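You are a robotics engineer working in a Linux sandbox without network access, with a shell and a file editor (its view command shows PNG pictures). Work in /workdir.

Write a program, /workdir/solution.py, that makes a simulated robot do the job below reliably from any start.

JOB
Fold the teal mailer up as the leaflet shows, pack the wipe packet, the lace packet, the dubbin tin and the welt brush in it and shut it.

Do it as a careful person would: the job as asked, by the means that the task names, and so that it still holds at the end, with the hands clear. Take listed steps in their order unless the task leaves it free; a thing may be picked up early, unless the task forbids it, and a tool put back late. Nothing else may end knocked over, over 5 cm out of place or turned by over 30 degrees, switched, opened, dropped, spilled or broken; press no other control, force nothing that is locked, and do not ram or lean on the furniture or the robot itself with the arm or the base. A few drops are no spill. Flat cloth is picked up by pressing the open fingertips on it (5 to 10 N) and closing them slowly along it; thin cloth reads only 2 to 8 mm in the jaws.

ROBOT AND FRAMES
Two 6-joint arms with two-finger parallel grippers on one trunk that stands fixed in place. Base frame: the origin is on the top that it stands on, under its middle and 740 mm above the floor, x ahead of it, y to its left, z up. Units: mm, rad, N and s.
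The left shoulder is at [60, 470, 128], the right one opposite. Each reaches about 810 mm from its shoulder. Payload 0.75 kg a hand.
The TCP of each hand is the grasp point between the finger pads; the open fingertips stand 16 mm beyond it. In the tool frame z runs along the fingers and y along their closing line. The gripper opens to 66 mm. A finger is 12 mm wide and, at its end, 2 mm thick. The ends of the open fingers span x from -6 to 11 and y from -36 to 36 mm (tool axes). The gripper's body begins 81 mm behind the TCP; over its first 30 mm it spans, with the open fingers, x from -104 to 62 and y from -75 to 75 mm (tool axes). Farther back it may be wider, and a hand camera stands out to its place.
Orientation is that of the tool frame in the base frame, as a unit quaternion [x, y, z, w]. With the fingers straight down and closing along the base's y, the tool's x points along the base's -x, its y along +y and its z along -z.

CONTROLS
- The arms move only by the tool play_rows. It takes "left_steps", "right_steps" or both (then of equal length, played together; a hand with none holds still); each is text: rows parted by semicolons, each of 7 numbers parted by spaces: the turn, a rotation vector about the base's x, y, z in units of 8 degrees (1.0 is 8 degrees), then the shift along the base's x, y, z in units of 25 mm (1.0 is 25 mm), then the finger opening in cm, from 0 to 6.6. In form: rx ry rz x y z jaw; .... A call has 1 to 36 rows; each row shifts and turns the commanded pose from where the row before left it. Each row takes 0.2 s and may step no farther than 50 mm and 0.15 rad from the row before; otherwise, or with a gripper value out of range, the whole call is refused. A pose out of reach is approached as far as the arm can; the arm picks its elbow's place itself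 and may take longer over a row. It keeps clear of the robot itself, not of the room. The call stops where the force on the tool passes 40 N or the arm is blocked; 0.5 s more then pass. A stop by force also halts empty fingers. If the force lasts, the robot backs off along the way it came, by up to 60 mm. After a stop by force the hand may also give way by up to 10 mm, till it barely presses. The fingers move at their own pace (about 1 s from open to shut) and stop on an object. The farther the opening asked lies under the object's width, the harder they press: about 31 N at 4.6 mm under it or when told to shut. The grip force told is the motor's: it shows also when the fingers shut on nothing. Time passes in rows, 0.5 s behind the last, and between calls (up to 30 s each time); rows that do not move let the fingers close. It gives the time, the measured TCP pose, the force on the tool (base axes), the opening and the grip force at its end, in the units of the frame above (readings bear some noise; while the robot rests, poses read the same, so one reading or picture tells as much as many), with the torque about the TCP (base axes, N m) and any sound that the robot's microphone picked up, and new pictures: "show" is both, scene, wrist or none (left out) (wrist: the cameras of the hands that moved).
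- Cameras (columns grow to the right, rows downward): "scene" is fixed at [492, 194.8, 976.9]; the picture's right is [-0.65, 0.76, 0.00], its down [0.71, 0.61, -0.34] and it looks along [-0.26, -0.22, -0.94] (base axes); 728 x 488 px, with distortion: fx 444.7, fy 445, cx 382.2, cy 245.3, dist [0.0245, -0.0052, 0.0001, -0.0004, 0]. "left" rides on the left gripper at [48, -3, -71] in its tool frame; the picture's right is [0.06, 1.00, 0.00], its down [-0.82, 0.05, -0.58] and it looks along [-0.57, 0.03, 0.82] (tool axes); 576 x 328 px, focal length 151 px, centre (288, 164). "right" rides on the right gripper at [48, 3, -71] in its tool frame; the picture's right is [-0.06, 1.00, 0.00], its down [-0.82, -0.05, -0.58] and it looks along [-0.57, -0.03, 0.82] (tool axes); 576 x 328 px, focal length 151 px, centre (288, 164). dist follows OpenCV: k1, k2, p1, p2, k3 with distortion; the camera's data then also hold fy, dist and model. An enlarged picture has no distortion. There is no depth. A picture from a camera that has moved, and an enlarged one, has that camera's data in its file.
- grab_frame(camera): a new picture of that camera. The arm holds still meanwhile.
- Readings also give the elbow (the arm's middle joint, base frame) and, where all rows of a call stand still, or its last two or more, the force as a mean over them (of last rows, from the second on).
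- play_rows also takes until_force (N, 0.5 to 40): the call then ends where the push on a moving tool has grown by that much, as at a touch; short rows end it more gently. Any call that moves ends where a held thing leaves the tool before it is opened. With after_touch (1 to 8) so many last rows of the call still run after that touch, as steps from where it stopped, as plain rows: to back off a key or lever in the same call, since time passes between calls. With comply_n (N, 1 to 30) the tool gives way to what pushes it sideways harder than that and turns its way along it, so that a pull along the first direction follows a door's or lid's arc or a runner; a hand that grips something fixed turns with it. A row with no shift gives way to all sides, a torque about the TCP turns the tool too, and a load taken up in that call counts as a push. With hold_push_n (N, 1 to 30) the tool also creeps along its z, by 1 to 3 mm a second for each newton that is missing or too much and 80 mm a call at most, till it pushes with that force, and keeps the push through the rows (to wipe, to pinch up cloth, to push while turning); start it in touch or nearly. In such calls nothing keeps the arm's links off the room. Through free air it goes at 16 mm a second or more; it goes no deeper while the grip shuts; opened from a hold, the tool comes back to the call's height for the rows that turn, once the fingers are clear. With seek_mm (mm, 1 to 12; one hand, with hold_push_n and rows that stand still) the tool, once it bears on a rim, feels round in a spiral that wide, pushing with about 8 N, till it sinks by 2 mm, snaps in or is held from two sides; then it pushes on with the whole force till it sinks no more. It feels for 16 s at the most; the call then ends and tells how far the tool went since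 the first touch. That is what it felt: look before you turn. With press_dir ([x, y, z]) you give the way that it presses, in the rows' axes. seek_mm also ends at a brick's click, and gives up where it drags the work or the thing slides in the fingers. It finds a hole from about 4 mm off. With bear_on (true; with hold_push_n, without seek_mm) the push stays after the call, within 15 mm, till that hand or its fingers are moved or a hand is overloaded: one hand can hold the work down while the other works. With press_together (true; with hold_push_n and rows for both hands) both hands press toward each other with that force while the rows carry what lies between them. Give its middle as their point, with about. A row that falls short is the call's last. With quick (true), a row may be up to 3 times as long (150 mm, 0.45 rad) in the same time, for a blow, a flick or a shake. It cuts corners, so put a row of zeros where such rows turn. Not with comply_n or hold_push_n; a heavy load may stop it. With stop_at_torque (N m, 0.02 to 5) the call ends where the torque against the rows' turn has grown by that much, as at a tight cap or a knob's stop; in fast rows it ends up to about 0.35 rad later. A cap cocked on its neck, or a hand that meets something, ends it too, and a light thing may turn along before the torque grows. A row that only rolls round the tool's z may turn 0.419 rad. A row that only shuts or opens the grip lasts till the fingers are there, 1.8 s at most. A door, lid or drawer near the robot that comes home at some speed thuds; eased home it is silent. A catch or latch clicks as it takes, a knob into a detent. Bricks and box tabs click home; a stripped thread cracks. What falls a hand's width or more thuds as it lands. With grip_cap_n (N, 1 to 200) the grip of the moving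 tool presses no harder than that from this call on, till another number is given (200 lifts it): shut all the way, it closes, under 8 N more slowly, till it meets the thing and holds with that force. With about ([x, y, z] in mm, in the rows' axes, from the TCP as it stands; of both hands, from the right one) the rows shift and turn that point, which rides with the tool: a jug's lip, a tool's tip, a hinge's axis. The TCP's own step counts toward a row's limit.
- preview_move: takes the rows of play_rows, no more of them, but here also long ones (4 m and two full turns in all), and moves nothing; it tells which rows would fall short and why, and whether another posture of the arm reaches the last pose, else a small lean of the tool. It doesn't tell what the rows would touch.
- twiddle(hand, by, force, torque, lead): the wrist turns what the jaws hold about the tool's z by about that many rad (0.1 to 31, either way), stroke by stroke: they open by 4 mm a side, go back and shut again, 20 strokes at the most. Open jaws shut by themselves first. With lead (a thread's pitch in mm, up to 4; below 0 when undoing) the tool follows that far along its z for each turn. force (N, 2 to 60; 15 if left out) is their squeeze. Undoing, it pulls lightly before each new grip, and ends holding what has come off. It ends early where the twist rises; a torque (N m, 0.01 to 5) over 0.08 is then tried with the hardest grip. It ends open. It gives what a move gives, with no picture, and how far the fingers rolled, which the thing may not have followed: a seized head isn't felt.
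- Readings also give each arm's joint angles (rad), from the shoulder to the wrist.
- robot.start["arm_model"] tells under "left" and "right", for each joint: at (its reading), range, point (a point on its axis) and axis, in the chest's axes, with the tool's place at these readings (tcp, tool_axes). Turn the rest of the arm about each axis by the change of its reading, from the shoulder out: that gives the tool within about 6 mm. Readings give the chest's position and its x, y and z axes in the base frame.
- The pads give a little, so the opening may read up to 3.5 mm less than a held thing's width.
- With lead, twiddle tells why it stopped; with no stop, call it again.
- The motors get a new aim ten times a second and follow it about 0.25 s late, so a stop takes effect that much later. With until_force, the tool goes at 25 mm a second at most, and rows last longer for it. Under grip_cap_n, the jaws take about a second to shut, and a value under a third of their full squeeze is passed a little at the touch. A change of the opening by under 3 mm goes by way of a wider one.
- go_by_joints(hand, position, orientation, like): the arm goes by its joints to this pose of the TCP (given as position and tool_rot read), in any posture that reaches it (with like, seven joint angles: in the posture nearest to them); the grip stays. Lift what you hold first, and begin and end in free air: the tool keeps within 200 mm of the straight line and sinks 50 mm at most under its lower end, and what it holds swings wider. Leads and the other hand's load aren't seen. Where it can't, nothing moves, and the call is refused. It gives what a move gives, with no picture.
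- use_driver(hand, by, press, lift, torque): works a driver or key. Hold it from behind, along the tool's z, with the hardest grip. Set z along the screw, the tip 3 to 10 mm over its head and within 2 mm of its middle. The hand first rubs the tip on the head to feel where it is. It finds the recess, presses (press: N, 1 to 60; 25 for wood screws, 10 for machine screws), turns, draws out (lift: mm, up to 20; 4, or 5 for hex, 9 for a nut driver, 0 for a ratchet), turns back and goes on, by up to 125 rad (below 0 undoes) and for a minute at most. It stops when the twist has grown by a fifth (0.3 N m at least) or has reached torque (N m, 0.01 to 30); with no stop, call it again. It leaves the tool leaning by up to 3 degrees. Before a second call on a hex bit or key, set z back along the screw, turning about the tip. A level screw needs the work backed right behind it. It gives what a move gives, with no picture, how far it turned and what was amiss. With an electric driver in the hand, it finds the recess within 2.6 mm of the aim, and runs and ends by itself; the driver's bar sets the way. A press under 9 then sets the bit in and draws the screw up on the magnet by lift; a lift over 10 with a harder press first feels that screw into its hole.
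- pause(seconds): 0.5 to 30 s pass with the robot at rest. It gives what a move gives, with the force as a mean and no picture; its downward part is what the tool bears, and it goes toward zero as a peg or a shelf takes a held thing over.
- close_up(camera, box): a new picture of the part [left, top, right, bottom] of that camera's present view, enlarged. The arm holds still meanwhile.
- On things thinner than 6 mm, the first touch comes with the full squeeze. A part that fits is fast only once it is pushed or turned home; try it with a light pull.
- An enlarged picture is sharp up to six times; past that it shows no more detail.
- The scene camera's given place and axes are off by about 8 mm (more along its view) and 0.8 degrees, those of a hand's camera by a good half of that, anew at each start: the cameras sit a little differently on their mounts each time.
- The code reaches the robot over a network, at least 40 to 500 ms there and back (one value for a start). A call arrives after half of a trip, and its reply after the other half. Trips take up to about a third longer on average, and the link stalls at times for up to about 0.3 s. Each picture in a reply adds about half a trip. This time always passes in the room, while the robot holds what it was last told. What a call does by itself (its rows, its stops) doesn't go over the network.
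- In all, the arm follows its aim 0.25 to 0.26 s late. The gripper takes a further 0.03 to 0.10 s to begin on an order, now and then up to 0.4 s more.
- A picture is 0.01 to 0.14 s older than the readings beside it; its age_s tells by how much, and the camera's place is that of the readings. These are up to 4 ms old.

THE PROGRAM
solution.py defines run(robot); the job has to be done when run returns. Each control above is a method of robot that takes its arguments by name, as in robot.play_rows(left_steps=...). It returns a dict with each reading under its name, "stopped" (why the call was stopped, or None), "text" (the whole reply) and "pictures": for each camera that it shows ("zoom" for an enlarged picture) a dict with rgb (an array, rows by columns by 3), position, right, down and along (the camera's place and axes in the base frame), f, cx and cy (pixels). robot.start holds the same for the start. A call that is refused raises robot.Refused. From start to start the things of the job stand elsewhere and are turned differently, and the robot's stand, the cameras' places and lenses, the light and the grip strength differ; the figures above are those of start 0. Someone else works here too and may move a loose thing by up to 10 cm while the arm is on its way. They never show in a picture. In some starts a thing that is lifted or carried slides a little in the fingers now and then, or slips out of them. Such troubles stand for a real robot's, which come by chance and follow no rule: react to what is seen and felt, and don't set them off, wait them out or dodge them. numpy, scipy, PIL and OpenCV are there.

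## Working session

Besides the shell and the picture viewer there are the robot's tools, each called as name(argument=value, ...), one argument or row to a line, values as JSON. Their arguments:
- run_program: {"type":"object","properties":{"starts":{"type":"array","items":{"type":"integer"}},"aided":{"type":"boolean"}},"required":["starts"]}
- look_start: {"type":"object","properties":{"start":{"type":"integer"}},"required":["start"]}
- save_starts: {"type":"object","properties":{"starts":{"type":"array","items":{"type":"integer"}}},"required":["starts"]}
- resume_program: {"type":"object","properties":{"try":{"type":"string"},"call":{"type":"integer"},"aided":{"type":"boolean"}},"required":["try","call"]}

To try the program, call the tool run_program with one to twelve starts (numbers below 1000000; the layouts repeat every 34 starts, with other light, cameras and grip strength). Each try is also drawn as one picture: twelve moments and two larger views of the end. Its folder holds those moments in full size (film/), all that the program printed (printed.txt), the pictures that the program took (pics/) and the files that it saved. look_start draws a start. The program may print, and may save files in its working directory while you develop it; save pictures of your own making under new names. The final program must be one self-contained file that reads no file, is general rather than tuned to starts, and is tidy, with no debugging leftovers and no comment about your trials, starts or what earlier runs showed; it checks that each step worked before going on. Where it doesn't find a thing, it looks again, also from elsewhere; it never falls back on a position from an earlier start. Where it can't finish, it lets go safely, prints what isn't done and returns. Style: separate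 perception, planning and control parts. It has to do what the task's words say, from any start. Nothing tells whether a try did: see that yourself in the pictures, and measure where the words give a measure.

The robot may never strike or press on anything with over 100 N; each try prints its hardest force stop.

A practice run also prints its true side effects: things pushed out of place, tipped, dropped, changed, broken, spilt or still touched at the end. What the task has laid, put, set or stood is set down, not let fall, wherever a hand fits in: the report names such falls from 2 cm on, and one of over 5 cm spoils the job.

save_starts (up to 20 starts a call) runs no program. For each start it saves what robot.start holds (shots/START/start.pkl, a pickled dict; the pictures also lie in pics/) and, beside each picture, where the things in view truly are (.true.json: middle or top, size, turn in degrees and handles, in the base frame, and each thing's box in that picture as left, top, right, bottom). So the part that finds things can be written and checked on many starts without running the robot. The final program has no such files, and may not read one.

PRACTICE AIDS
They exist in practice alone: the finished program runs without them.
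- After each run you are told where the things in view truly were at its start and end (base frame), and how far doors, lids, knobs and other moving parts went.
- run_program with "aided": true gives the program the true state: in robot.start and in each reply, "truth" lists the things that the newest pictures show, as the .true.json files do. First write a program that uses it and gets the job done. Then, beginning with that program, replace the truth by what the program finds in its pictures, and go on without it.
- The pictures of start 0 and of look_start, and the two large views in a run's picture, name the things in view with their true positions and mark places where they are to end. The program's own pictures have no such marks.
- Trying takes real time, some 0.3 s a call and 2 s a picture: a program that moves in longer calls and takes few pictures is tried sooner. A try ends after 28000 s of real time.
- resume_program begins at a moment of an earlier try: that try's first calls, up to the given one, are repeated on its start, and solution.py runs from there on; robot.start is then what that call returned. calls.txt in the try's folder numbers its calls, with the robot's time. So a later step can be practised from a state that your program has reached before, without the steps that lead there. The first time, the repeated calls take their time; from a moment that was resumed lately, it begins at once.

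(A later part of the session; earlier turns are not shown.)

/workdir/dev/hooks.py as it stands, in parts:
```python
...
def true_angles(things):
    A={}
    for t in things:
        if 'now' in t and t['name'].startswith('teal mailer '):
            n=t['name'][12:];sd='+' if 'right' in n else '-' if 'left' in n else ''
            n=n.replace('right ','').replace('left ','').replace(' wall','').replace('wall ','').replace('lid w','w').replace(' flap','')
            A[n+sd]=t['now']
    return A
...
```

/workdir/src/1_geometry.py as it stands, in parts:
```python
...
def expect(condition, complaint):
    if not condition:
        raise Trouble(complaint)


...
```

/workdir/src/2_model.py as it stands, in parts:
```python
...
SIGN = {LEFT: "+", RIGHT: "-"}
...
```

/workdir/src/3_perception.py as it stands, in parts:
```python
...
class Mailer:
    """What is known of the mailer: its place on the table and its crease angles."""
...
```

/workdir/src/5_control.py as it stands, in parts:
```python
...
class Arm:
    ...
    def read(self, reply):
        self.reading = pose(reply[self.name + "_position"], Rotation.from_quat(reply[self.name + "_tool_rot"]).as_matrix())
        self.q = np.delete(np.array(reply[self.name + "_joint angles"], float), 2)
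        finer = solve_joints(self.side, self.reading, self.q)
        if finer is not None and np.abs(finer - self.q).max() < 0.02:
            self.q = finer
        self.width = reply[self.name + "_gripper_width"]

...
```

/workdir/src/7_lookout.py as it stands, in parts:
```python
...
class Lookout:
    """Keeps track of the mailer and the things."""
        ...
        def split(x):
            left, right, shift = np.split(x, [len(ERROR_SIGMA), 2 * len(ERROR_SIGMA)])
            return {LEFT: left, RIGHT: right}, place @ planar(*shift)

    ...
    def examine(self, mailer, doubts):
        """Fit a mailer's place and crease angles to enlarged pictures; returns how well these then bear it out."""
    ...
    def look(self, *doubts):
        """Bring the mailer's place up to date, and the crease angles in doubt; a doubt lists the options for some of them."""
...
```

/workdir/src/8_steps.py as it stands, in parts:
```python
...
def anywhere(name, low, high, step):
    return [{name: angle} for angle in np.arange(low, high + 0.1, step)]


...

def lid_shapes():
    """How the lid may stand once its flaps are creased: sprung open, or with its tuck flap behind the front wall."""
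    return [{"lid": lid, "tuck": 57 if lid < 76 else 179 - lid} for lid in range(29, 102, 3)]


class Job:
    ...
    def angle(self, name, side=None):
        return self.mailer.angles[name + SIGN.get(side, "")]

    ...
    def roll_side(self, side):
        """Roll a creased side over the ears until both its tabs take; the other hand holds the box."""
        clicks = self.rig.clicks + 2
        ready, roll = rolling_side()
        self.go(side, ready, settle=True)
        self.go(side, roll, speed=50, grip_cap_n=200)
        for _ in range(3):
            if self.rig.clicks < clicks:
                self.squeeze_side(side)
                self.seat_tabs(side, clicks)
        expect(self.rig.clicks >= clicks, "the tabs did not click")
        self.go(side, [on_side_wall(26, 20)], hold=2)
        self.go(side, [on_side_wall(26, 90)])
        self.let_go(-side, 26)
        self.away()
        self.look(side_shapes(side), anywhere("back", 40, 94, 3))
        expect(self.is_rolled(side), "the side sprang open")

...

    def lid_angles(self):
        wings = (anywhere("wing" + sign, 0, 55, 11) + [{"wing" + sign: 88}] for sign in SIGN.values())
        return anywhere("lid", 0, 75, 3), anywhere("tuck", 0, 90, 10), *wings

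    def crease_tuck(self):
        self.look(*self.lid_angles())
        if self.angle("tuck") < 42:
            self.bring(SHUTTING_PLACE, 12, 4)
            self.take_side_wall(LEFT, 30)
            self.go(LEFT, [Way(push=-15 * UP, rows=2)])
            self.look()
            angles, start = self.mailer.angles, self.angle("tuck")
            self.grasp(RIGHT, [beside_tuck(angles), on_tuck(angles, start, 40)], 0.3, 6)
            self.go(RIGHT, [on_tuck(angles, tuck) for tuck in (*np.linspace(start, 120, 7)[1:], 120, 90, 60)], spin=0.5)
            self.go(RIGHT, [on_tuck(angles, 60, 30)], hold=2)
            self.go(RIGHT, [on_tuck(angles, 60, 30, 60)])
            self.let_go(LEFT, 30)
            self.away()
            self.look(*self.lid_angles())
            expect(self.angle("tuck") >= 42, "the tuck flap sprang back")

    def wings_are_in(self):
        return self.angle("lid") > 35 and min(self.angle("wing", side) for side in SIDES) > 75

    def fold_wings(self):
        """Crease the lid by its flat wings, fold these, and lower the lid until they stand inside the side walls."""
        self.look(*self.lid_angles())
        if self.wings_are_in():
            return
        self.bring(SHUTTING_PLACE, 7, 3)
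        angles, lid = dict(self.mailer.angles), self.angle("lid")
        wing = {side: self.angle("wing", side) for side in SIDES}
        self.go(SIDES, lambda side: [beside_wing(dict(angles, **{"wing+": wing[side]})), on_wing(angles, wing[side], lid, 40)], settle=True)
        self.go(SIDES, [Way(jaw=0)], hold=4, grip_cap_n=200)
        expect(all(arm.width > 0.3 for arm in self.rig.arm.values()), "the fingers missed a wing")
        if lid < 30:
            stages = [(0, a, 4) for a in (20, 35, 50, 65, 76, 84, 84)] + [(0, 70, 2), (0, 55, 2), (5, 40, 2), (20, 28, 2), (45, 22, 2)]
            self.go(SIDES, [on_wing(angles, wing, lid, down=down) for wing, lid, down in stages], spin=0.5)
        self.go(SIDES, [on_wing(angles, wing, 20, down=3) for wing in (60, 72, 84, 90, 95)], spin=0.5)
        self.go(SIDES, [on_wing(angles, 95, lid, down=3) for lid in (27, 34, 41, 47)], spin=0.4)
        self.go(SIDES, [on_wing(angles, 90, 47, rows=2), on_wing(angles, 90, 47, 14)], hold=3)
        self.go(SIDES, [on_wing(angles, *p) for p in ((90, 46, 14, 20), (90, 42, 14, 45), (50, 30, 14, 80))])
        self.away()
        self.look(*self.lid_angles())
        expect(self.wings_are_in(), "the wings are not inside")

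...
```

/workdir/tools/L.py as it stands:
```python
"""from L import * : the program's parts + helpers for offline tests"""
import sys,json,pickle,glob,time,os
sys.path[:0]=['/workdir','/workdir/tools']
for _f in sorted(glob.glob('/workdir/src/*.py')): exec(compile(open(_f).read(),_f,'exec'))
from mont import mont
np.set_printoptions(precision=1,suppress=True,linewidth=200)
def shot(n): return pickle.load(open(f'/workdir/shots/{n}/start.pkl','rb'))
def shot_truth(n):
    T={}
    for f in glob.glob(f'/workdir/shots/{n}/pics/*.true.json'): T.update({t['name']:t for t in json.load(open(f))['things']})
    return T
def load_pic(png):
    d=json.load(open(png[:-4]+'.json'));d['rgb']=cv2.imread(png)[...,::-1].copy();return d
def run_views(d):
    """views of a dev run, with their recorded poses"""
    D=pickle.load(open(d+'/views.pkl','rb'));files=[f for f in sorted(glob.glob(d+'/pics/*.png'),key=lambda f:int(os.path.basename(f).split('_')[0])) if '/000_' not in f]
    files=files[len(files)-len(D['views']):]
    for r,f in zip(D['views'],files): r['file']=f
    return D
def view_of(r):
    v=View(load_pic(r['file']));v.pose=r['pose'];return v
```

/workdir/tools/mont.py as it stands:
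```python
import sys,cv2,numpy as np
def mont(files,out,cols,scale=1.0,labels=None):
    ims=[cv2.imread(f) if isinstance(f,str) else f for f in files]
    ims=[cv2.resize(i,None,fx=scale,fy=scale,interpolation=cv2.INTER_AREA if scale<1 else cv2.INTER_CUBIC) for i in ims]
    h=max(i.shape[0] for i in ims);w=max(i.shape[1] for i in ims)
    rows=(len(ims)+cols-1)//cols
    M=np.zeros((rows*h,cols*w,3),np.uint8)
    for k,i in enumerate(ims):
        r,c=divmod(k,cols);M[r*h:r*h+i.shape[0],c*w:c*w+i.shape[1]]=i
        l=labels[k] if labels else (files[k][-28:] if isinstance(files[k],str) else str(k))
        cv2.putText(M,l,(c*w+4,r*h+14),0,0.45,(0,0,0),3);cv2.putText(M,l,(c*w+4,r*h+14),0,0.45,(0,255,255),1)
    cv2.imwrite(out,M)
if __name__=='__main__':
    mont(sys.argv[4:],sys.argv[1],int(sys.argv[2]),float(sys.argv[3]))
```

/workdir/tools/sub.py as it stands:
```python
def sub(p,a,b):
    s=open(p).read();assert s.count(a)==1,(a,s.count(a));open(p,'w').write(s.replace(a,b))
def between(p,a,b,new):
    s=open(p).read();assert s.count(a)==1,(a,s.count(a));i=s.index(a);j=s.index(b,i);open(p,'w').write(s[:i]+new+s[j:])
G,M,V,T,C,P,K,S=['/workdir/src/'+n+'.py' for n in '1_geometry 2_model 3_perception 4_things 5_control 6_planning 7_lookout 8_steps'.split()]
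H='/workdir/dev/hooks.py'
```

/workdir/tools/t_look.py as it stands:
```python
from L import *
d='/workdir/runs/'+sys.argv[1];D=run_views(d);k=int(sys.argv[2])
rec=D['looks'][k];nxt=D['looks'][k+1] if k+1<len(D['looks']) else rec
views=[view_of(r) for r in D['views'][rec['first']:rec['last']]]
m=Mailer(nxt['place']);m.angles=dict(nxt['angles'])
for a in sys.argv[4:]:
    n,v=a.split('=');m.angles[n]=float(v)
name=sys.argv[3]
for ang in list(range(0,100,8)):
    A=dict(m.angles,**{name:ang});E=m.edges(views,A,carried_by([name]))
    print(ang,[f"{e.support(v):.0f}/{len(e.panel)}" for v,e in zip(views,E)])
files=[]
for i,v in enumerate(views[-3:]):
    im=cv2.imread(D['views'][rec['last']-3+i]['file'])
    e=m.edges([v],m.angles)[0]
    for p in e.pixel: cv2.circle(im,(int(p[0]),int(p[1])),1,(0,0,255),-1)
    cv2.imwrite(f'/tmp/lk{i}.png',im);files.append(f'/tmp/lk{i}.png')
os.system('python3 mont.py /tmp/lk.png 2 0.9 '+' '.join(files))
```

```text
truly, at the start (base frame, mm): teal mailer middle [308.0, 58.0, 2.0], turned 76.0 degrees; wipe packet middle [78.0, 319.0, 9.0], turned 136.0 degrees; teal mailer inside top [304.0, 59.0, 3.0], turned 76.0 degrees; lace packet middle [198.0, 358.0, 9.0], turned 178.0 degrees; dubbin tin middle [146.0, -250.0, 9.0], turned 22.0 degrees; welt brush middle [398.0, -198.0, 10.0], turned 121.0 degrees; teal mailer left front ear middle [363.0, -82.0, 2.0], turned to -0.0 degrees (shut 90.0, open 0.0); teal mailer left outer wall middle [276.0, -67.0, 2.0], turned to -0.0 degrees (shut 90.0, open 0.0); teal mailer left wall top middle [268.0, -100.0, 2.0], turned to 0.0 degrees (shut 90.0, open 0.0); teal mailer left inner wall middle [259.0, -132.0, 2.0], turned to 0.0 degrees (shut 90.0, open 0.0); teal mailer front wall middle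 [395.0, 35.0, 2.0], turned to 0.0 degrees (shut 90.0, open 0.0); teal mailer left back ear middle [193.0, -38.0, 2.0], turned to 0.0 degrees (shut 90.0, open 0.0); teal mailer back wall middle [222.0, 80.0, 2.0], turned to -0.0 degrees (shut 90.0, open 0.0); teal mailer right back ear middle [253.0, 197.0, 2.0], turned to 0.0 degrees (shut 90.0, open 0.0); teal mailer right outer wall middle [341.0, 183.0, 2.0], turned to -0.0 degrees (shut 90.0, open 0.0); teal mailer right wall top middle [349.0, 215.0, 2.0], turned to 0.0 degrees (shut 90.0, open 0.0)
truly, at the end (base frame, mm): teal mailer middle [173.0, 0.0, 2.0], turned 85.0 degrees; lace packet middle [170.0, 28.0, 12.0], turned 175.0 degrees; welt brush middle [168.0, 29.0, 30.0], turned 175.0 degrees; teal mailer left wall top middle [165.0, -95.0, 63.0], turned to 87.8 degrees (shut 90.0, open 0.0); teal mailer right wall top middle [181.0, 95.0, 63.0], turned to 88.0 degrees (shut 90.0, open 0.0); teal mailer left front ear middle [201.0, -98.0, 33.0], turned to 89.5 degrees (shut 90.0, open 0.0); teal mailer left outer wall middle [165.0, -99.0, 32.0], turned to 89.5 degrees (shut 90.0, open 0.0); teal mailer right outer wall middle [181.0, 98.0, 32.0], turned to 89.5 degrees (shut 90.0, open 0.0); teal mailer left lid wing middle [159.0, -87.0, 39.0], turned to 88.9 degrees (shut 90.0, open 0.0); teal mailer left inner wall middle [166.0, -92.0, 33.0], turned to 91.5 degrees (shut 90.0, open 0.0); teal mailer right lid wing middle [173.0, 87.0, 39.0], turned to 88.9 degrees (shut 90.0, open 0.0); teal mailer right front ear middle [216.0, 91.0, 33.0], turned to 89.5 degrees (shut 90.0, open 0.0); teal mailer right inner wall middle [181.0, 91.0, 33.0], turned to 91.3 degrees (shut 90.0, open 0.0); teal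 mailer right back ear middle [145.0, 97.0, 33.0], turned to 89.5 degrees (shut 90.0, open 0.0); teal mailer left back ear middle [129.0, -92.0, 33.0], turned to 89.5 degrees (shut 90.0, open 0.0); teal mailer lid middle [165.0, 0.0, 62.0], turned to 96.5 degrees (shut 90.0, open 0.0)
truly, parts that move: teal mailer left front ear turns from 90 (shut) to 0 (open) degrees: -0 at the start, -75.8 to 140.9 on the way, 89.5 at the end; teal mailer left outer wall turns from 90 (shut) to 0 (open) degrees: -0 at the start, -0.1 to 90 on the way, 89.5 at the end; teal mailer left wall top turns from 90 (shut) to 0 (open) degrees: 0 at the start, 0 to 88.2 on the way, 87.8 at the end; teal mailer left inner wall turns from 90 (shut) to 0 (open) degrees: 0 at the start, 0 to 110.7 on the way, 91.5 at the end; teal mailer front wall turns from 90 (shut) to 0 (open) degrees: 0 at the start, 0 to 160.7 on the way, 84.8 at the end; teal mailer left back ear turns from 90 (shut) to 0 (open) degrees: 0 at the start, 0 to 92.8 on the way, 89.5 at the end; teal mailer back wall turns from 90 (shut) to 0 (open) degrees: -0 at the start, -0.3 to 91.1 on the way, 84.2 at the end; teal mailer right back ear turns from 90 (shut) to 0 (open) degrees: 0 at the start, 0 to 89.9 on the way, 89.5 at the end

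start 233: the program ran to its end; ended at 1112 s after 691 calls; force stops 0; side effects: none; picture: runs/075_start233/film.png
truly, at the start (base frame, mm): teal mailer middle [244.0, -17.0, 2.0], turned 98.0 degrees; wipe packet middle [169.0, 271.0, 9.0], turned 157.0 degrees; teal mailer inside top [240.0, -17.0, 3.0], turned 98.0 degrees; lace packet middle [349.0, 339.0, 9.0], turned 77.0 degrees; dubbin tin middle [360.0, -384.0, 9.0], turned 70.0 degrees; welt brush middle [239.0, -318.0, 10.0], turned -63.0 degrees; teal mailer right front ear middle [315.0, 115.0, 2.0], turned to -0.0 degrees (shut 90.0, open 0.0); teal mailer front wall middle [333.0, -5.0, 2.0], turned to 0.0 degrees (shut 90.0, open 0.0); teal mailer right outer wall middle [227.0, 111.0, 2.0], turned to -0.0 degrees (shut 90.0, open 0.0); teal mailer right wall top middle [222.0, 145.0, 2.0], turned to 0.0 degrees (shut 90.0, open 0.0); teal mailer right inner wall middle [218.0, 178.0, 2.0], turned to 0.0 degrees (shut 90.0, open 0.0); teal mailer left wall top middle [266.0, -178.0, 2.0], turned to 0.0 degrees (shut 90.0, open 0.0); teal mailer left outer wall middle [262.0, -144.0, 2.0], turned to -0.0 degrees (shut 90.0, open 0.0); teal mailer left inner wall middle [271.0, -211.0, 2.0], turned to 0.0 degrees (shut 90.0, open 0.0); teal mailer left front ear middle [348.0, -125.0, 2.0], turned to -0.0 degrees (shut 90.0, open 0.0); teal mailer right back ear middle [141.0, 91.0, 2.0], turned to 0.0 degrees (shut 90.0, open 0.0)
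truly, at the end (base frame, mm): teal mailer middle [172.0, -1.0, 2.0], turned 82.0 degrees; wipe packet middle [165.0, -30.0, 12.0], turned 173.0 degrees; lace packet middle [172.0, 32.0, 12.0], turned -7.0 degrees; teal mailer right wall top middle [185.0, 94.0, 63.0], turned to 88.4 degrees (shut 90.0, open 0.0); teal mailer left wall top middle [160.0, -95.0, 63.0], turned to 88.1 degrees (shut 90.0, open 0.0); teal mailer left front ear middle [195.0, -100.0, 33.0], turned to 89.5 degrees (shut 90.0, open 0.0); teal mailer right outer wall middle [185.0, 97.0, 32.0], turned to 89.5 degrees (shut 90.0, open 0.0); teal mailer left outer wall middle [159.0, -98.0, 32.0], turned to 89.5 degrees (shut 90.0, open 0.0); teal mailer right back ear middle [149.0, 98.0, 33.0], turned to 89.5 degrees (shut 90.0, open 0.0); teal mailer right inner wall middle [184.0, 90.0, 33.0], turned to 90.9 degrees (shut 90.0, open 0.0); teal mailer right front ear middle [220.0, 89.0, 33.0], turned to 89.5 degrees (shut 90.0, open 0.0); teal mailer left lid wing middle [154.0, -86.0, 39.0], turned to 88.9 degrees (shut 90.0, open 0.0); teal mailer left inner wall middle [160.0, -91.0, 33.0], turned to 91.3 degrees (shut 90.0, open 0.0); teal mailer left back ear middle [124.0, -90.0, 33.0], turned to 89.5 degrees (shut 90.0, open 0.0); teal mailer lid middle [165.0, 0.0, 62.0], turned to 96.0 degrees (shut 90.0, open 0.0); teal mailer tuck flap middle [225.0, -8.0, 35.0], turned to 82.4 degrees (shut 90.0, open 0.0)
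truly, parts that move: teal mailer right front ear turns from 90 (shut) to 0 (open) degrees: -0 at the start, -77.2 to 136.3 on the way, 89.5 at the end; teal mailer front wall turns from 90 (shut) to 0 (open) degrees: 0 at the start, 0 to 161 on the way, 85.3 at the end; teal mailer right outer wall turns from 90 (shut) to 0 (open) degrees: -0 at the start, -0 to 90.4 on the way, 89.5 at the end; teal mailer right wall top turns from 90 (shut) to 0 (open) degrees: 0 at the start, 0 to 93.2 on the way, 88.4 at the end; teal mailer right inner wall turns from 90 (shut) to 0 (open) degrees: 0 at the start, 0 to 110.5 on the way, 90.9 at the end; teal mailer left wall top turns from 90 (shut) to 0 (open) degrees: 0 at the start, 0 to 88.5 on the way, 88.1 at the end; teal mailer left outer wall turns from 90 (shut) to 0 (open) degrees: -0 at the start, -0.1 to 90 on the way, 89.5 at the end; teal mailer left inner wall turns from 90 (shut) to 0 (open) degrees: 0 at the start, 0 to 110.7 on the way, 91.3 at the end

start 236: the program ran to its end; ended at 902 s after 615 calls; force stops 0; side effects: none; picture: runs/075_start236/film.png
truly, at the start (base frame, mm): teal mailer middle [200.0, -22.0, 2.0], turned 102.0 degrees; wipe packet middle [29.0, 184.0, 9.0], turned -30.0 degrees; teal mailer inside top [196.0, -23.0, 3.0], turned 102.0 degrees; lace packet middle [256.0, 279.0, 9.0], turned 171.0 degrees; dubbin tin middle [274.0, -329.0, 9.0], turned -58.0 degrees; welt brush middle [85.0, -275.0, 10.0], turned -55.0 degrees; teal mailer right front ear middle [261.0, 115.0, 2.0], turned to -0.0 degrees (shut 90.0, open 0.0); teal mailer front wall middle [287.0, -3.0, 2.0], turned to 0.0 degrees (shut 90.0, open 0.0); teal mailer right outer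 wall middle [173.0, 104.0, 2.0], turned to -0.0 degrees (shut 90.0, open 0.0); teal mailer right wall top middle [166.0, 137.0, 2.0], turned to 0.0 degrees (shut 90.0, open 0.0); teal mailer right inner wall middle [159.0, 170.0, 2.0], turned to 0.0 degrees (shut 90.0, open 0.0); teal mailer left inner wall middle [242.0, -214.0, 2.0], turned to 0.0 degrees (shut 90.0, open 0.0); teal mailer left wall top middle [234.0, -181.0, 2.0], turned to 0.0 degrees (shut 90.0, open 0.0); teal mailer left outer wall middle [227.0, -148.0, 2.0], turned to -0.0 degrees (shut 90.0, open 0.0); teal mailer left front ear middle [312.0, -122.0, 2.0], turned to -0.0 degrees (shut 90.0, open 0.0); teal mailer left back ear middle [139.0, -159.0, 2.0], turned to 0.0 degrees (shut 90.0, open 0.0)
truly, at the end (base frame, mm): teal mailer middle [184.0, 2.0, 2.0], turned 86.0 degrees; teal mailer inside top [180.0, 2.0, 3.0], turned 86.0 degrees; lace packet middle [180.0, 33.0, 12.0], turned 177.0 degrees; teal mailer right wall top middle [190.0, 97.0, 63.0], turned to 90.5 degrees (shut 90.0, open 0.0); teal mailer left wall top middle [178.0, -93.0, 63.0], turned to 90.3 degrees (shut 90.0, open 0.0); teal mailer right outer wall middle [191.0, 100.0, 32.0], turned to 89.5 degrees (shut 90.0, open 0.0); teal mailer left front ear middle [214.0, -95.0, 33.0], turned to 89.5 degrees (shut 90.0, open 0.0); teal mailer left outer wall middle [178.0, -97.0, 32.0], turned to 89.5 degrees (shut 90.0, open 0.0); teal mailer right front ear middle [226.0, 94.0, 33.0], turned to 89.5 degrees (shut 90.0, open 0.0); teal mailer right back ear middle [155.0, 99.0, 33.0], turned to 89.5 degrees (shut 90.0, open 0.0); teal mailer right inner wall middle [190.0, 93.0, 32.0], turned to 88.9 degrees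 (shut 90.0, open 0.0); teal mailer left lid wing middle [172.0, -85.0, 39.0], turned to 88.9 degrees (shut 90.0, open 0.0); teal mailer left inner wall middle [178.0, -89.0, 33.0], turned to 89.0 degrees (shut 90.0, open 0.0); teal mailer left back ear middle [143.0, -91.0, 33.0], turned to 89.5 degrees (shut 90.0, open 0.0); teal mailer lid middle [177.0, 2.0, 61.0], turned to 96.6 degrees (shut 90.0, open 0.0); teal mailer tuck flap middle [237.0, -2.0, 33.0], turned to 81.9 degrees (shut 90.0, open 0.0)
truly, parts that move: teal mailer right front ear turns from 90 (shut) to 0 (open) degrees: -0 at the start, -77.3 to 123 on the way, 89.5 at the end; teal mailer front wall turns from 90 (shut) to 0 (open) degrees: 0 at the start, 0 to 161.1 on the way, 84.6 at the end; teal mailer right outer wall turns from 90 (shut) to 0 (open) degrees: -0 at the start, -0 to 90.4 on the way, 89.5 at the end; teal mailer right wall top turns from 90 (shut) to 0 (open) degrees: 0 at the start, 0 to 94.8 on the way, 90.5 at the end; teal mailer right inner wall turns from 90 (shut) to 0 (open) degrees: 0 at the start, 0 to 101.5 on the way, 88.9 at the end; teal mailer left inner wall turns from 90 (shut) to 0 (open) degrees: 0 at the start, 0 to 111 on the way, 89 at the end; teal mailer left wall top turns from 90 (shut) to 0 (open) degrees: 0 at the start, 0 to 90.7 on the way, 90.3 at the end; teal mailer left outer wall turns from 90 (shut) to 0 (open) degrees: -0 at the start, -0 to 90.3 on the way, 89.5 at the end

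start 237: the program ran to its end; ended at 1162 s after 651 calls; force stops 0; side effects: none; picture: runs/075_start237/film.png
truly, at the start (base frame, mm): teal mailer middle [197.0, 7.0, 2.0], turned 77.0 degrees; wipe packet middle [261.0, 357.0, 9.0], turned 62.0 degrees; teal mailer inside top [193.0, 8.0, 3.0], turned 77.0 degrees; lace packet middle [115.0, 284.0, 9.0], turned 151.0 degrees; dubbin tin middle [240.0, -284.0, 9.0], turned -75.0 degrees; welt brush middle [0.0, -309.0, 10.0], turned 116.0 degrees; teal mailer left front ear middle [256.0, -131.0, 2.0], turned to -0.0 degrees (shut 90.0, open 0.0); teal mailer front wall middle [284.0, -13.0, 2.0], turned to 0.0 degrees (shut 90.0, open 0.0); teal mailer left outer wall middle [168.0, -118.0, 2.0], turned to -0.0 degrees (shut 90.0, open 0.0); teal mailer left wall top middle [160.0, -151.0, 2.0], turned to 0.0 degrees (shut 90.0, open 0.0); teal mailer right front ear middle [311.0, 105.0, 2.0], turned to -0.0 degrees (shut 90.0, open 0.0); teal mailer left inner wall middle [153.0, -184.0, 2.0], turned to 0.0 degrees (shut 90.0, open 0.0); teal mailer right wall top middle [234.0, 166.0, 2.0], turned to 0.0 degrees (shut 90.0, open 0.0); teal mailer right outer wall middle [227.0, 133.0, 2.0], turned to -0.0 degrees (shut 90.0, open 0.0); teal mailer right inner wall middle [242.0, 198.0, 2.0], turned to 0.0 degrees (shut 90.0, open 0.0); teal mailer left back ear middle [84.0, -91.0, 2.0], turned to 0.0 degrees (shut 90.0, open 0.0)
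truly, at the end (base frame, mm): teal mailer middle [169.0, -4.0, 2.0], turned 86.0 degrees; wipe packet middle [162.0, -35.0, 12.0], turned -4.0 degrees; dubbin tin middle [163.0, -36.0, 29.0], turned -93.0 degrees; teal mailer left wall top middle [163.0, -99.0, 63.0], turned to 88.6 degrees (shut 90.0, open 0.0); teal mailer right wall top middle [176.0, 91.0, 63.0], turned to 88.9 degrees (shut 90.0, open 0.0); teal mailer left front ear middle [198.0, -101.0, 33.0], turned to 89.5 degrees (shut 90.0, open 0.0); teal mailer left outer wall middle [163.0, -102.0, 32.0], turned to 89.5 degrees (shut 90.0, open 0.0); teal mailer left lid wing middle [157.0, -91.0, 40.0], turned to 88.9 degrees (shut 90.0, open 0.0); teal mailer left inner wall middle [163.0, -95.0, 33.0], turned to 90.7 degrees (shut 90.0, open 0.0); teal mailer right outer wall middle [176.0, 94.0, 32.0], turned to 89.5 degrees (shut 90.0, open 0.0); teal mailer right front ear middle [210.0, 89.0, 33.0], turned to 89.5 degrees (shut 90.0, open 0.0); teal mailer right lid wing middle [168.0, 84.0, 40.0], turned to 88.9 degrees (shut 90.0, open 0.0); teal mailer right inner wall middle [175.0, 87.0, 33.0], turned to 90.5 degrees (shut 90.0, open 0.0); teal mailer right back ear middle [140.0, 93.0, 33.0], turned to 89.5 degrees (shut 90.0, open 0.0); teal mailer left back ear middle [127.0, -97.0, 33.0], turned to 89.5 degrees (shut 90.0, open 0.0); teal mailer lid middle [162.0, -4.0, 62.0], turned to 95.6 degrees (shut 90.0, open 0.0)
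truly, parts that move: teal mailer left front ear turns from 90 (shut) to 0 (open) degrees: -0 at the start, -76.9 to 132.5 on the way, 89.5 at the end; teal mailer front wall turns from 90 (shut) to 0 (open) degrees: 0 at the start, 0 to 161 on the way, 85.8 at the end; teal mailer left outer wall turns from 90 (shut) to 0 (open) degrees: -0 at the start, -0 to 90 on the way, 89.5 at the end; teal mailer left wall top turns from 90 (shut) to 0 (open) degrees: 0 at the start, 0 to 89.3 on the way, 88.6 at the end; teal mailer right front ear turns from 90 (shut) to 0 (open) degrees: -0 at the start, -76.9 to 143.3 on the way, 89.5 at the end; teal mailer left inner wall turns from 90 (shut) to 0 (open) degrees: 0 at the start, 0 to 110.6 on the way, 90.7 at the end; teal mailer right wall top turns from 90 (shut) to 0 (open) degrees: 0 at the start, 0 to 95.5 on the way, 88.9 at the end; teal mailer right outer wall turns from 90 (shut) to 0 (open) degrees: -0 at the start, -0 to 90.2 on the way, 89.5 at the end
```

```bash
cd /workdir; for d in runs/075_*; do echo == $d; grep -vE "^ |^STEP|^END" $d/log.txt | sed -E 's/(b|f)ear[+-]=[0-9]+ //g; s/(inner|outer|top)[+-]=[0-9]+ //g' | cut -c1-150; done; echo; grep -h "LOOK" runs/075_*/log.txt | grep -oE "agree [0-9.]+" | sort | head -8 | tr '\n' ' '
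```

```text
== runs/075_start222
pack the lace packet: stopped in row 17 (left hand): the held thing left the tool; the commanded pose is now the measured one
DONE #685 back=84 front=86 lid=96 tuck=83 wing+=89 wing-=89
== runs/075_start223
DONE #620 back=84 front=86 lid=96 tuck=82 wing+=89 wing-=89
== runs/075_start224
DONE #630 back=84 front=85 lid=96 tuck=82 wing+=89 wing-=89
== runs/075_start225
DONE #639 back=84 front=86 lid=97 tuck=82 wing+=89 wing-=88
== runs/075_start226
DONE #654 back=84 front=85 lid=95 tuck=83 wing+=89 wing-=89
== runs/075_start228
DONE #653 back=84 front=84 lid=94 tuck=84 wing+=89 wing-=89
== runs/075_start230
fold the tuck flap: the tuck flap sprang back
fold the wings in: the wings are not inside
DONE #639 back=84 front=85 lid=95 tuck=83 wing+=89 wing-=89
== runs/075_start231
DONE #657 back=84 front=85 lid=97 tuck=82 wing+=89 wing-=89
== runs/075_start232
DONE #648 back=84 front=85 lid=96 tuck=82 wing+=89 wing-=89
== runs/075_start233
fold the tuck flap: the tuck flap sprang back
fold the tuck flap: the right hand closed to 0.0 mm
DONE #691 back=84 front=85 lid=96 tuck=82 wing+=89 wing-=89
== runs/075_start236
DONE #615 back=84 front=85 lid=97 tuck=82 wing+=89 wing-=89
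== runs/075_start237
raise the back wall and roll the left side in: the tabs did not click
fold the tuck flap: the tuck flap sprang back
DONE #651 back=84 front=86 lid=96 tuck=83 wing+=89 wing-=89

agree 0.38 agree 0.47 agree 0.52 agree 0.54 agree 0.57 agree 0.57 agree 0.58 agree 0.58 
```

```bash
cd /workdir && tools/sl 075 230 16 LOOK; tools/sl 075 230 17 LOOK; tools/sl 075 233 16; tools/sl 075 237 16 LOOK; tools/sl 075 237 9 | tail -42
```

```text
 LOOK39 #535 (172 0 -0) err(-4.8 0.2 0.9) agree 0.89 lid=-1/-0 tuck=0/0 wing+=0/0 wing-=0/1
 LOOK40 #545 (173 0 -0) err(-4.2 0.3 1.0) agree 0.77
 LOOK41 #562 (173 0 -0) err(-4.2 0.3 0.9) agree 0.89 lid=-0/-1 tuck=25/59 wing+=-0/0 wing-=-1/1
 LOOK42 #571 (173 0 -0) err(-4.2 0.4 1.0) agree 0.89 lid=-1/-1 tuck=58/59 wing+=-1/0 wing-=-0/1
 LOOK43 #574 (173 0 -0) err(-4.2 0.3 0.9) agree 0.89 lid=-1/-1 tuck=25/59 wing+=-0/0 wing-=1/1
 LOOK44 #593 (171 0 -0) err(-4.3 0.3 0.9) agree -0.30 lid=22/26 tuck=-0/57 top+=81/89 inner+=99/91 wing+=88/88 top-=81/88 inner-=99/91 wing-=85/88
 LOOK45 #602 (171 -0 -0) err(-4.4 -0.3 0.7) agree 0.86 lid=49/26 tuck=59/57 top+=81/89 inner+=99/91 wing+=88/88 top-=81/88 inner-=99/91 wing-=88/88
STEP 16 fold the tuck flap #550 t891
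 LOOK40 #553 (172 -1 0) err(2.0 1.3 0.4) agree 0.84 lid=-1/-1 tuck=0/-0 wing+=1/0 wing-=1/1
 grasp:1506 #558 l(30 95 30) e(0 0 -0) F(-0 -1 1) w36 | (170 -2 2) 0 
 grasp:1507 #559 l(30 96 30) e(0 1 -0) F(-0 2 3) w8 | (170 0 2) 0 
 crease_tuck:1875 #560 l(30 96 29) e(0 1 -1) F(1 -2 20) w8
 LOOK41 #563 (172 1 1) err(2.0 0.8 0.5) agree 0.71
 grasp:1506 #566 r(-81 -64 200) e(-0 -1 0) F(-0 0 1) w40
 grasp:1507 #567 r(-81 -64 200) e(-0 -1 -1) F(0 1 3) w2
 crease_tuck:1879 #569 r(-57 -62 192) e(2 1 1) F(0 -1 -1) w2 | (169 1 2) -1  lid=2 tuck=57
 crease_tuck:1880 #570 r(-56 -62 192) e(3 1 2) F(1 -0 -2) w30
 crease_tuck:1881 #571 r(-26 -109 216) e(2 0 2) F(2 2 -1) w30
 LOOK42 #578 (170 0 0) err(2.3 0.3 0.0) agree 0.76 lid=4/1 tuck=7/56 wing+=-4/0 wing-=-4/1
fold the tuck flap: the tuck flap sprang back
 release:1529 #579 l(29 251 190) e(-0 2 0) F(2 -2 2) w66 | (168 0 2) 0 
 release:1529 #582 r(30 -251 193) e(1 -0 3) F(-0 1 -2) w66
 LOOK43 #587 (170 1 0) err(2.3 0.5 0.0) agree 0.84 lid=1/1 tuck=19/56 wing+=1/0 wing-=1/1
 grasp:1506 #592 l(30 95 31) e(0 0 1) F(-1 0 -3) w36
 grasp:1507 #593 l(32 95 31) e(2 0 1) F(-0 -0 -0) w8 | (169 1 2) 0 
 crease_tuck:1875 #594 l(32 95 31) e(2 0 1) F(-1 -1 26) w8
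 LOOK44 #597 (171 2 0) err(1.7 0.8 0.1) agree 0.68 tuck=19/56
 grasp:1506 #602 r(-70 -64 199) e(-1 -1 -1) F(-1 -8 0) w40 | (165 3 10) -3 5 lid=0 tuck=88
 grasp:1507 #603 r(-70 -63 199) e(-1 -0 -1) F(0 -6 2) w0 | (164 4 9) -3 5 lid=-7 tuck=78
fold the tuck flap: the right hand closed to 0.0 mm
 release:1529 #604 l(31 94 33) e(1 0 3) F(1 1 -1) w23 | (153 12 2) -11  tuck=56
 release:1529 #608 r(-71 -62 200) e(-1 1 -0) F(0 -0 0) w14 lid=1
 LOOK45 #613 (155 13 -10) err(2.1 1.2 0.8) agree 0.82 lid=0/1 tuck=56/56 wing+=0/0 wing-=-0/1
 LOOK40 #557 (171 -1 0) err(-0.7 -0.5 0.0) agree 0.87 lid=-0/-0 tuck=-0/0 wing+=0/0 wing-=1/1
 LOOK41 #567 (171 -3 -0) err(-0.6 0.3 -0.2) agree 0.69
 LOOK42 #584 (171 -3 -0) err(-0.2 -0.8 -0.0) agree 0.82 lid=-1/-1 tuck=14/59 wing+=-0/0 wing-=1/1
 LOOK43 #593 (171 -3 -0) err(-0.2 -0.8 -0.0) agree 0.87 lid=-1/-1 tuck=58/59 wing+=-0/0 wing-=0/1
STEP 9 raise the back wall and roll the left side in #250 t459
 LOOK21 #253 (213 -6 1) err(-0.5 0.4 -0.2) agree 0.97 back=-0/-0 outer+=47/46 top+=38/48 inner+=11/2
 grasp:1506 #258 r(61 -23 42) e(-1 -1 -2) F(2 4 -0) w40
 grasp:1507 #259 r(60 -25 42) e(-1 -3 -2) F(2 2 -1) w2 | (212 -6 2) 1 
 LOOK22 #270 (335 1 -1) err(-1.2 -1.0 -0.3) agree 0.86 top+=38/48 inner+=11/2
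 raise_back_w:1697 #271 l(-17 42 5) e(-3 -0 -0) F(0 -2 27) w40 | (336 2 2) -1  front=86
 LOOK23 #274 (335 1 -1) err(-1.3 -0.9 -0.3) agree 0.73 back=-1/0 top+=38/48 inner+=11/2
 grasp:1506 #279 r(-91 -92 42) e(0 1 1) F(1 -1 -2) w30
 grasp:1507 #280 r(-92 -92 43) e(-0 0 1) F(0 -1 1) w2
 raise_back_w:1701 #281 r(-26 -96 51) e(11 -3 3) F(-1 -2 11) w2 | (343 5 2) 3  back=60 bear-=86
 raise_back_w:1702 #282 l(12 87 127) e(0 0 -3) F(0 -0 -2) w40
 raise_back_w:1704 #284 r(-16 -96 46) e(11 -3 5) F(-0 -1 14) w2 back=72 lid=-2
 LOOK24 #287 (343 4 3) err(-0.4 -1.2 -0.2) agree 0.72 back=71/73 top+=38/48 inner+=11/1
 LOOK25 #291 (343 4 3) err(-0.1 -1.1 -0.2) agree 0.70 back=91/92 top+=38/48 inner+=11/1
 LOOK26 #295 (343 4 3) err(-0.5 -1.3 0.1) agree 0.68 back=89/90 top+=38/48 inner+=11/1
 LOOK27 #299 (342 4 3) err(-1.0 -1.3 0.2) agree 0.68 back=88/89 top+=38/48 inner+=11/1
 roll_side:1740 #304 l(-0 181 53) e(-0 -0 1) F(-3 0 0) w66 | (342 5 2) 4  back=89 bear-=83
 roll_side:1741 #305 l(0 88 24) e(0 -3 3) F(4 -6 1) w21 | (342 3 2) 4  inner+=70 outer+=89 top+=93
 squeeze_side:1722 #306 l(-5 90 24) e(-5 -5 4) F(-3 -0 1) w22 | (340 5 2) 6  bear-=81 inner+=66 top+=96
 squeeze_side:1723 #307 l(-0 94 24) e(-0 -1 4) F(-3 3 4) w8 | (342 3 2) 4  bear-=83 inner+=111 top+=69
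 seat_tabs:1730 #308 l(-0 94 23) e(-0 -1 3) F(1 -2 29) w8 inner+=109 top+=71
 seat_tabs:1734 #317 l(-1 94 23) e(-1 -1 3) F(-2 2 -3) w8 | (342 3 2) 5  inner+=100 top+=80
 squeeze_side:1722 #318 l(-1 94 25) e(-1 -1 5) F(-2 2 -2) w22 | (341 3 2) 5 
 squeeze_side:1723 #319 l(-0 93 25) e(-0 -2 5) F(0 1 0) w8 | (342 3 2) 5 
 seat_tabs:1730 #320 l(0 93 25) e(0 -2 5) F(-0 -1 33) w8 | (342 2 2) 5 
 seat_tabs:1734 #329 l(-0 93 26) e(-0 -2 6) F(-2 2 0) w8 | (342 3 2) 5  inner+=98 top+=82
 squeeze_side:1722 #330 l(-1 92 27) e(-1 -3 7) F(1 -1 0) w22 | (341 3 2) 5 
 squeeze_side:1723 #331 l(-1 93 27) e(-1 -2 7) F(-1 3 0) w8 | (342 2 2) 5 
 seat_tabs:1730 #332 l(-0 93 26) e(-0 -2 6) F(-0 -1 35) w8
 seat_tabs:1734 #341 l(-1 93 27) e(-1 -2 7) F(-1 2 -0) w8 | (342 3 2) 5  inner+=95 top+=85
raise the back wall and roll the left side in: the tabs did not click
 release:1529 #342 l(-1 93 28) e(-1 -2 8) F(-0 1 0) w22 | (341 3 2) 5 
 release:1529 #346 r(-19 -96 41) e(-0 1 6) F(-0 -1 -0) w17 | (341 5 2) 4  back=84
 LOOK28 #352 (340 4 4) err(-0.9 -0.9 0.1) agree 0.87 back=83/84 outer+=90/90 top+=81/85 inner+=99/95
```

```bash
cd /workdir/tools && python3 t_look.py 075_start233 43 tuck tuck=56; grep -c HEARD ../runs/075_start237/log.txt
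```

```text
0 ['-35/54', '0/0', '0/0']
8 ['-34/51', '0/0', '0/0']
16 ['39/47', '0/0', '0/0']
24 ['34/91', '0/0', '0/0']
32 ['23/83', '0/0', '0/0']
40 ['22/82', '0/0', '0/0']
48 ['22/79', '0/0', '0/0']
56 ['79/79', '17/17', '0/0']
64 ['24/79', '-3/24', '0/17']
72 ['26/79', '-7/43', '0/29']
80 ['24/78', '-11/45', '0/39']
88 ['24/79', '-12/45', '-0/41']
96 ['41/42', '-18/47', '-5/41']
1
```

View /tmp/lk.png

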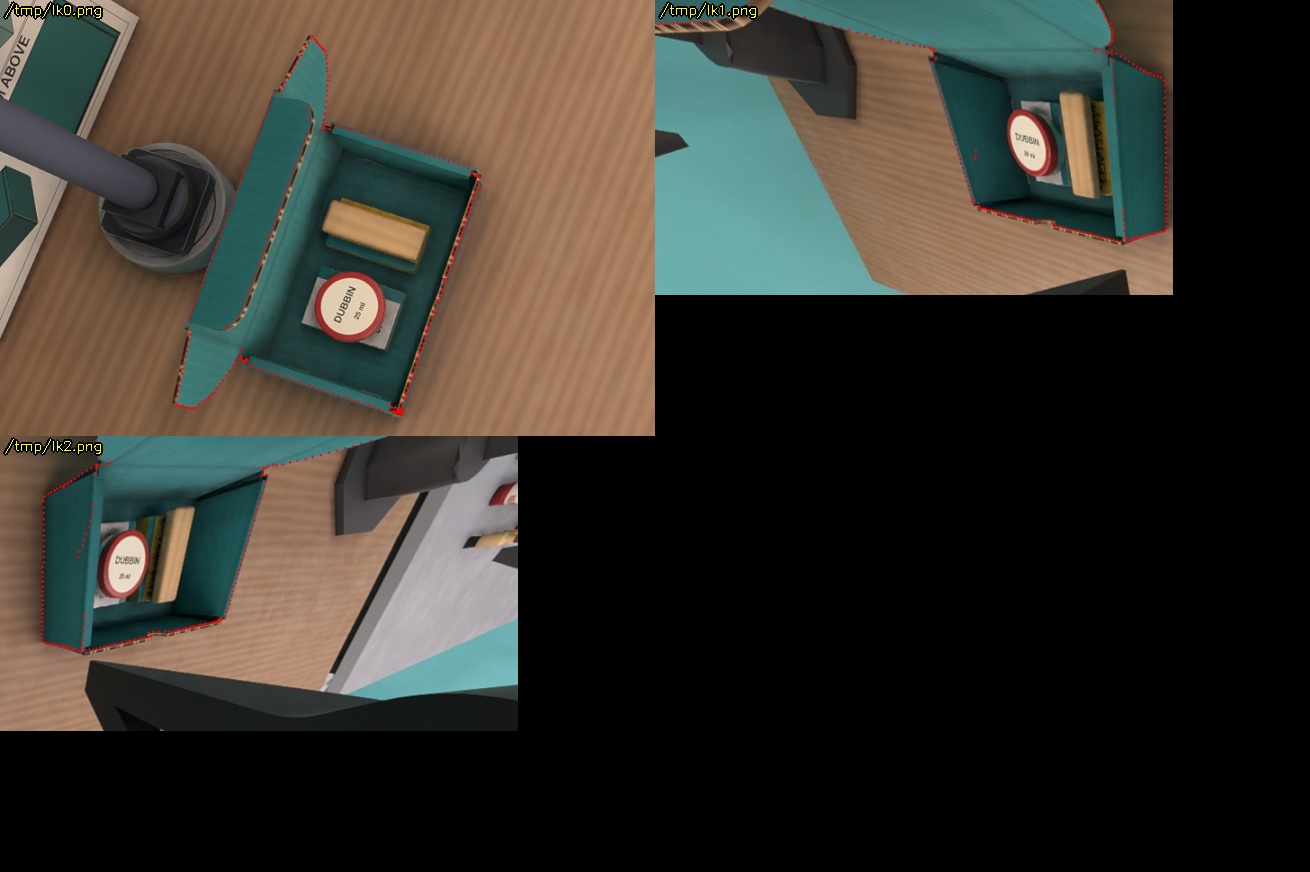

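```bash
cd /workdir/tools && cat > t_replay.py <<'E'
from L import *
from multiprocessing import Pool
exec(open('/workdir/dev/hooks.py').read().split('def true_place')[0])
cv2.setNumThreads(1)
FINE=float(sys.argv[2]) if len(sys.argv)>2 else 0
def finer(d):
    n=list(d[0])
    if len(n)>1 or not FINE: return d
    v=sorted(o[n[0]] for o in d);hi=55 if 'wing' in n[0] else v[-1]
    return anywhere(n[0],v[0],hi,min(FINE,v[1]-v[0]))+([{n[0]:88}] if 'wing' in n[0] else [])
def one(d):
    D=run_views(d);out=[]
    for k,rec in enumerate(D['looks']):
        if not rec['doubts']: continue
        rs=D['views'][rec['first']:rec['first']+3];views=[view_of(r) for r in rs]
        class R:
            i=0
            def view(s,*a): s.i+=1;return views[s.i-1]
        lo=Lookout(R());m=Mailer(rec['place'],dict(rec['angles']));t0=time.process_time();ag=lo.examine(m,[finer(x) for x in rec['doubts']])
        fresh={n for r in rs for n in r['fresh']};T=true_angles([t for n,t in rs[-1]['truth'].items() if n in fresh])
        names=[n for x in rec['doubts'] for n in x[0]]
        err={n:(round(m.angles[n]),round(T[n])) for n in names if n in T and not n.startswith(('top','inner')) and abs(m.angles[n]-T[n])>(8 if n=='tuck' else 6)}
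        out.append((d[-8:],k,round(ag,2),err,time.process_time()-t0))
    return out
if __name__=='__main__':
    R=sum(Pool(2).map(one,sorted(glob.glob('/workdir/runs/'+sys.argv[1]+'_*'))),[])
    for r in R:
        if r[3] or r[2]<0.5: print(*r[:4])
    print(len(R),'cpu mean %.1f max %.1f'%(np.mean([r[4] for r in R]),max(r[4] for r in R)))
E
time python3 t_replay.py 075 0 ; echo; time python3 t_replay.py 075 3
```

```text
start230 44 0.37 {}
384 cpu mean 1.0 max 2.3

start230 44 0.37 {}
384 cpu mean 1.0 max 2.3
real	3m36.468s
user	6m55.203s
sys	0m1.374s

real	3m25.345s
user	6m34.646s
sys	0m0.935s
```

```bash
cd /workdir/tools && sed -i "s/fresh={n for r in rs for n in r\['fresh'\]};T=true_angles(\[t for n,t in rs\[-1\]\['truth'\].items() if n in fresh\])/T=true_angles(rs[-1]['truth'].values())/" t_replay.py && sed -i "s|'_\*'|'*'|" t_replay.py && python3 t_replay.py '075_start23[03]' 0; python3 t_replay.py '075_start23[03]' 3
```

```text
start230 41 0.89 {'tuck': (25, 59)}
start230 43 0.89 {'tuck': (25, 59)}
start230 44 0.37 {'tuck': (0, 57)}
start230 45 0.86 {'lid': (49, 26)}
start230 46 0.87 {'lid': (49, 26)}
start233 28 0.86 {'back': (83, 89)}
start233 42 0.76 {'tuck': (7, 56)}
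start233 43 0.84 {'tuck': (19, 56)}
start233 48 0.86 {'lid': (49, 26)}
start233 49 0.9 {'lid': (49, 26)}
67 cpu mean 1.0 max 2.4
start230 44 0.37 {'tuck': (0, 57)}
start230 45 0.86 {'lid': (49, 26)}
start230 46 0.87 {'lid': (49, 26)}
start233 28 0.86 {'back': (83, 89)}
start233 42 0.76 {'tuck': (7, 56)}
start233 43 0.83 {'tuck': (19, 56)}
start233 48 0.86 {'lid': (49, 26)}
start233 49 0.9 {'lid': (49, 26)}
67 cpu mean 1.1 max 2.0
```

```bash
cd /workdir/tools && cat > ed5.py <<'E'
from sub import *
sub(S,'''def lid_shapes():''','''def tuck_shapes():
    """How the tuck flap may stand on the open lid."""
    return [{"lid": lid, "tuck": tuck} for lid, tuck in product(np.arange(-3, 5, 1.5), range(0, 91, 3))]


def lid_shapes():''')
sub(S,'''    def lid_angles(self):
        wings = (anywhere("wing" + sign, 0, 55, 11) + [{"wing" + sign: 88}] for sign in SIGN.values())
        return anywhere("lid", 0, 75, 3), anywhere("tuck", 0, 90, 10), *wings

    def crease_tuck(self):
        self.look(*self.lid_angles())
''','''    def crease_tuck(self):
        self.look(tuck_shapes())
''')
sub(S,'''            self.look(*self.lid_angles())
            expect(self.angle("tuck") >= 42''','''            self.look(tuck_shapes())
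            expect(self.angle("tuck") >= 42''')
sub(S,'''    def wings_are_in(self):
        return''','''    def wings_are_in(self):
        wings = (anywhere("wing" + sign, 0, 55, 5) + [{"wing" + sign: 88}] for sign in SIGN.values())
        self.look(anywhere("lid", 0, 75, 2), *wings)
        return''')
sub(S,'''        self.look(*self.lid_angles())
        if self.wings_are_in():''','''        if self.wings_are_in():''')
sub(S,'''        self.look(*self.lid_angles())
        expect(self.wings_are_in()''','''        expect(self.wings_are_in()''')
sub(S,'''        expect(self.rig.clicks >= clicks, "the tabs did not click")
''','')
E
python3 ed5.py && python3 - <<'E'
s=open('/workdir/tools/t_replay.py').read()
s=s.replace("        if not rec['doubts']: continue\n","""        if not rec['doubts']: continue
        if os.environ.get('TUCK'):
            if len(rec['doubts'])!=4: continue
            if true_angles(D['views'][rec['first']]['truth'].values())['lid']<12: rec['doubts']=[tuck_shapes()];rec['angles']['lid']=0
            else: rec['angles']['tuck']=56+np.random.uniform(-3,3);rec['doubts']=[anywhere('lid',0,75,2)]+[anywhere("wing" + sign, 0, 55, 5) + [{"wing" + sign: 88}] for sign in '+-']
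""")
s=s.replace("if r[3] or r[2]<0.5:","if (r[3] and not (list(r[3])==['lid'] and 46<r[3]['lid'][0]<53)) or r[2]<0.5:")
open('/workdir/tools/t_replay.py','w').write(s)
E
TUCK=1 python3 t_replay.py '07[15]_' 0
```

```text
start222 45 0.8 {'lid': (46, 21)}
start228 43 0.2 {'tuck': (21, 58)}
start236 41 0.9 {'lid': (44, 21)}
116 cpu mean 2.5 max 3.5
```

```bash
cd /workdir && grep -E "LOOK4[1-5]" runs/075_start228/log.txt | cut -c1-190; tools/sl 075 222 13 | cut -c1-170; ./mk
```

```text
 LOOK41 #591 (168 1 -1) err(4.9 -1.6 -0.1) agree 0.80 lid=1/0 tuck=57/58 wing+=-0/1 wing-=0/1 cpu1
 LOOK42 #594 (168 1 -1) err(4.9 -1.6 -0.1) agree 0.81 lid=1/0 tuck=57/58 wing+=-0/1 wing-=0/1 cpu1
 LOOK43 #609 (162 -1 -2) err(4.2 -1.1 0.1) agree 0.87 lid=50/1 tuck=58/58 top+=81/89 inner+=99/90 wing+=89/88 top-=81/89 inner-=99/91 wing-=90/88 cpu1
 LOOK44 #612 (162 -1 -2) err(4.1 -1.1 0.1) agree 0.89 lid=50/1 tuck=59/58 top+=81/89 inner+=99/90 top-=81/89 inner-=99/91 cpu1
 LOOK45 #653 (162 -3 -7) err(5.0 -1.7 -0.3) agree 0.72 lid=92/94 tuck=87/84 top+=81/89 inner+=99/90 top-=81/88 inner-=99/91 cpu1
STEP 13 pack the lace packet #481 t787
 LOOK37 #484 (174 1 0) err(-4.3 -3.5 0.1) agree 0.76
 SPOT v154 lace packet 0.71 (130 316 0) true (131 318 9) dyaw -1 tilt 0
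 SPOT v155 lace packet 0.46 (151 278 0) true (153 279 9) dyaw -1 tilt 0
 SPOT v156 lace packet 0.70 (150 276 0) true (153 279 9) dyaw 0 tilt 0
  STOP stopped in row 17 (left hand): the held thing left the tool; the comma
pack the lace packet: stopped in row 17 (left hand): the held thing left the tool; the commanded pose is now the measured one
 release:1529 #511 l(-2 76 84) e(0 -1 6) F(0 -3 -1) w14 | (178 4 2) 0 
 release:1529 #515 r(74 -250 193) e(0 0 0) F(-1 -0 -2) w66
 LOOK38 #521 (174 1 0) err(-4.3 -3.5 0.1) agree 0.74
 SPOT v160 lace packet 0.02 (170 -31 3) true (180 188 9) dyaw 5 tilt 0
 SPOT v160 lace packet 0.02 (173 -40 20) true (180 188 9) dyaw -1 tilt 0
 SPOT v161 lace packet 0.01 (165 -26 3) true (180 188 9) dyaw 21 tilt 0
 SPOT v161 lace packet 0.01 (163 -25 20) true (180 188 9) dyaw 3 tilt 0
 SPOT v162 lace packet 0.65 (177 185 0) true (180 188 9) dyaw 0 tilt 0
 SPOT v163 lace packet 0.72 (179 185 0) true (180 188 9) dyaw 0 tilt 0
 SPOT v164 lace packet 0.00 (410 -234 0) true (180 188 9) dyaw 88 tilt 0
 SPOT v165 lace packet 0.69 (176 184 0) true (180 188 9) dyaw 0 tilt 0
 SPOT v166 lace packet 0.82 (169 23 3) true (172 34 12) dyaw 0 tilt 0
```

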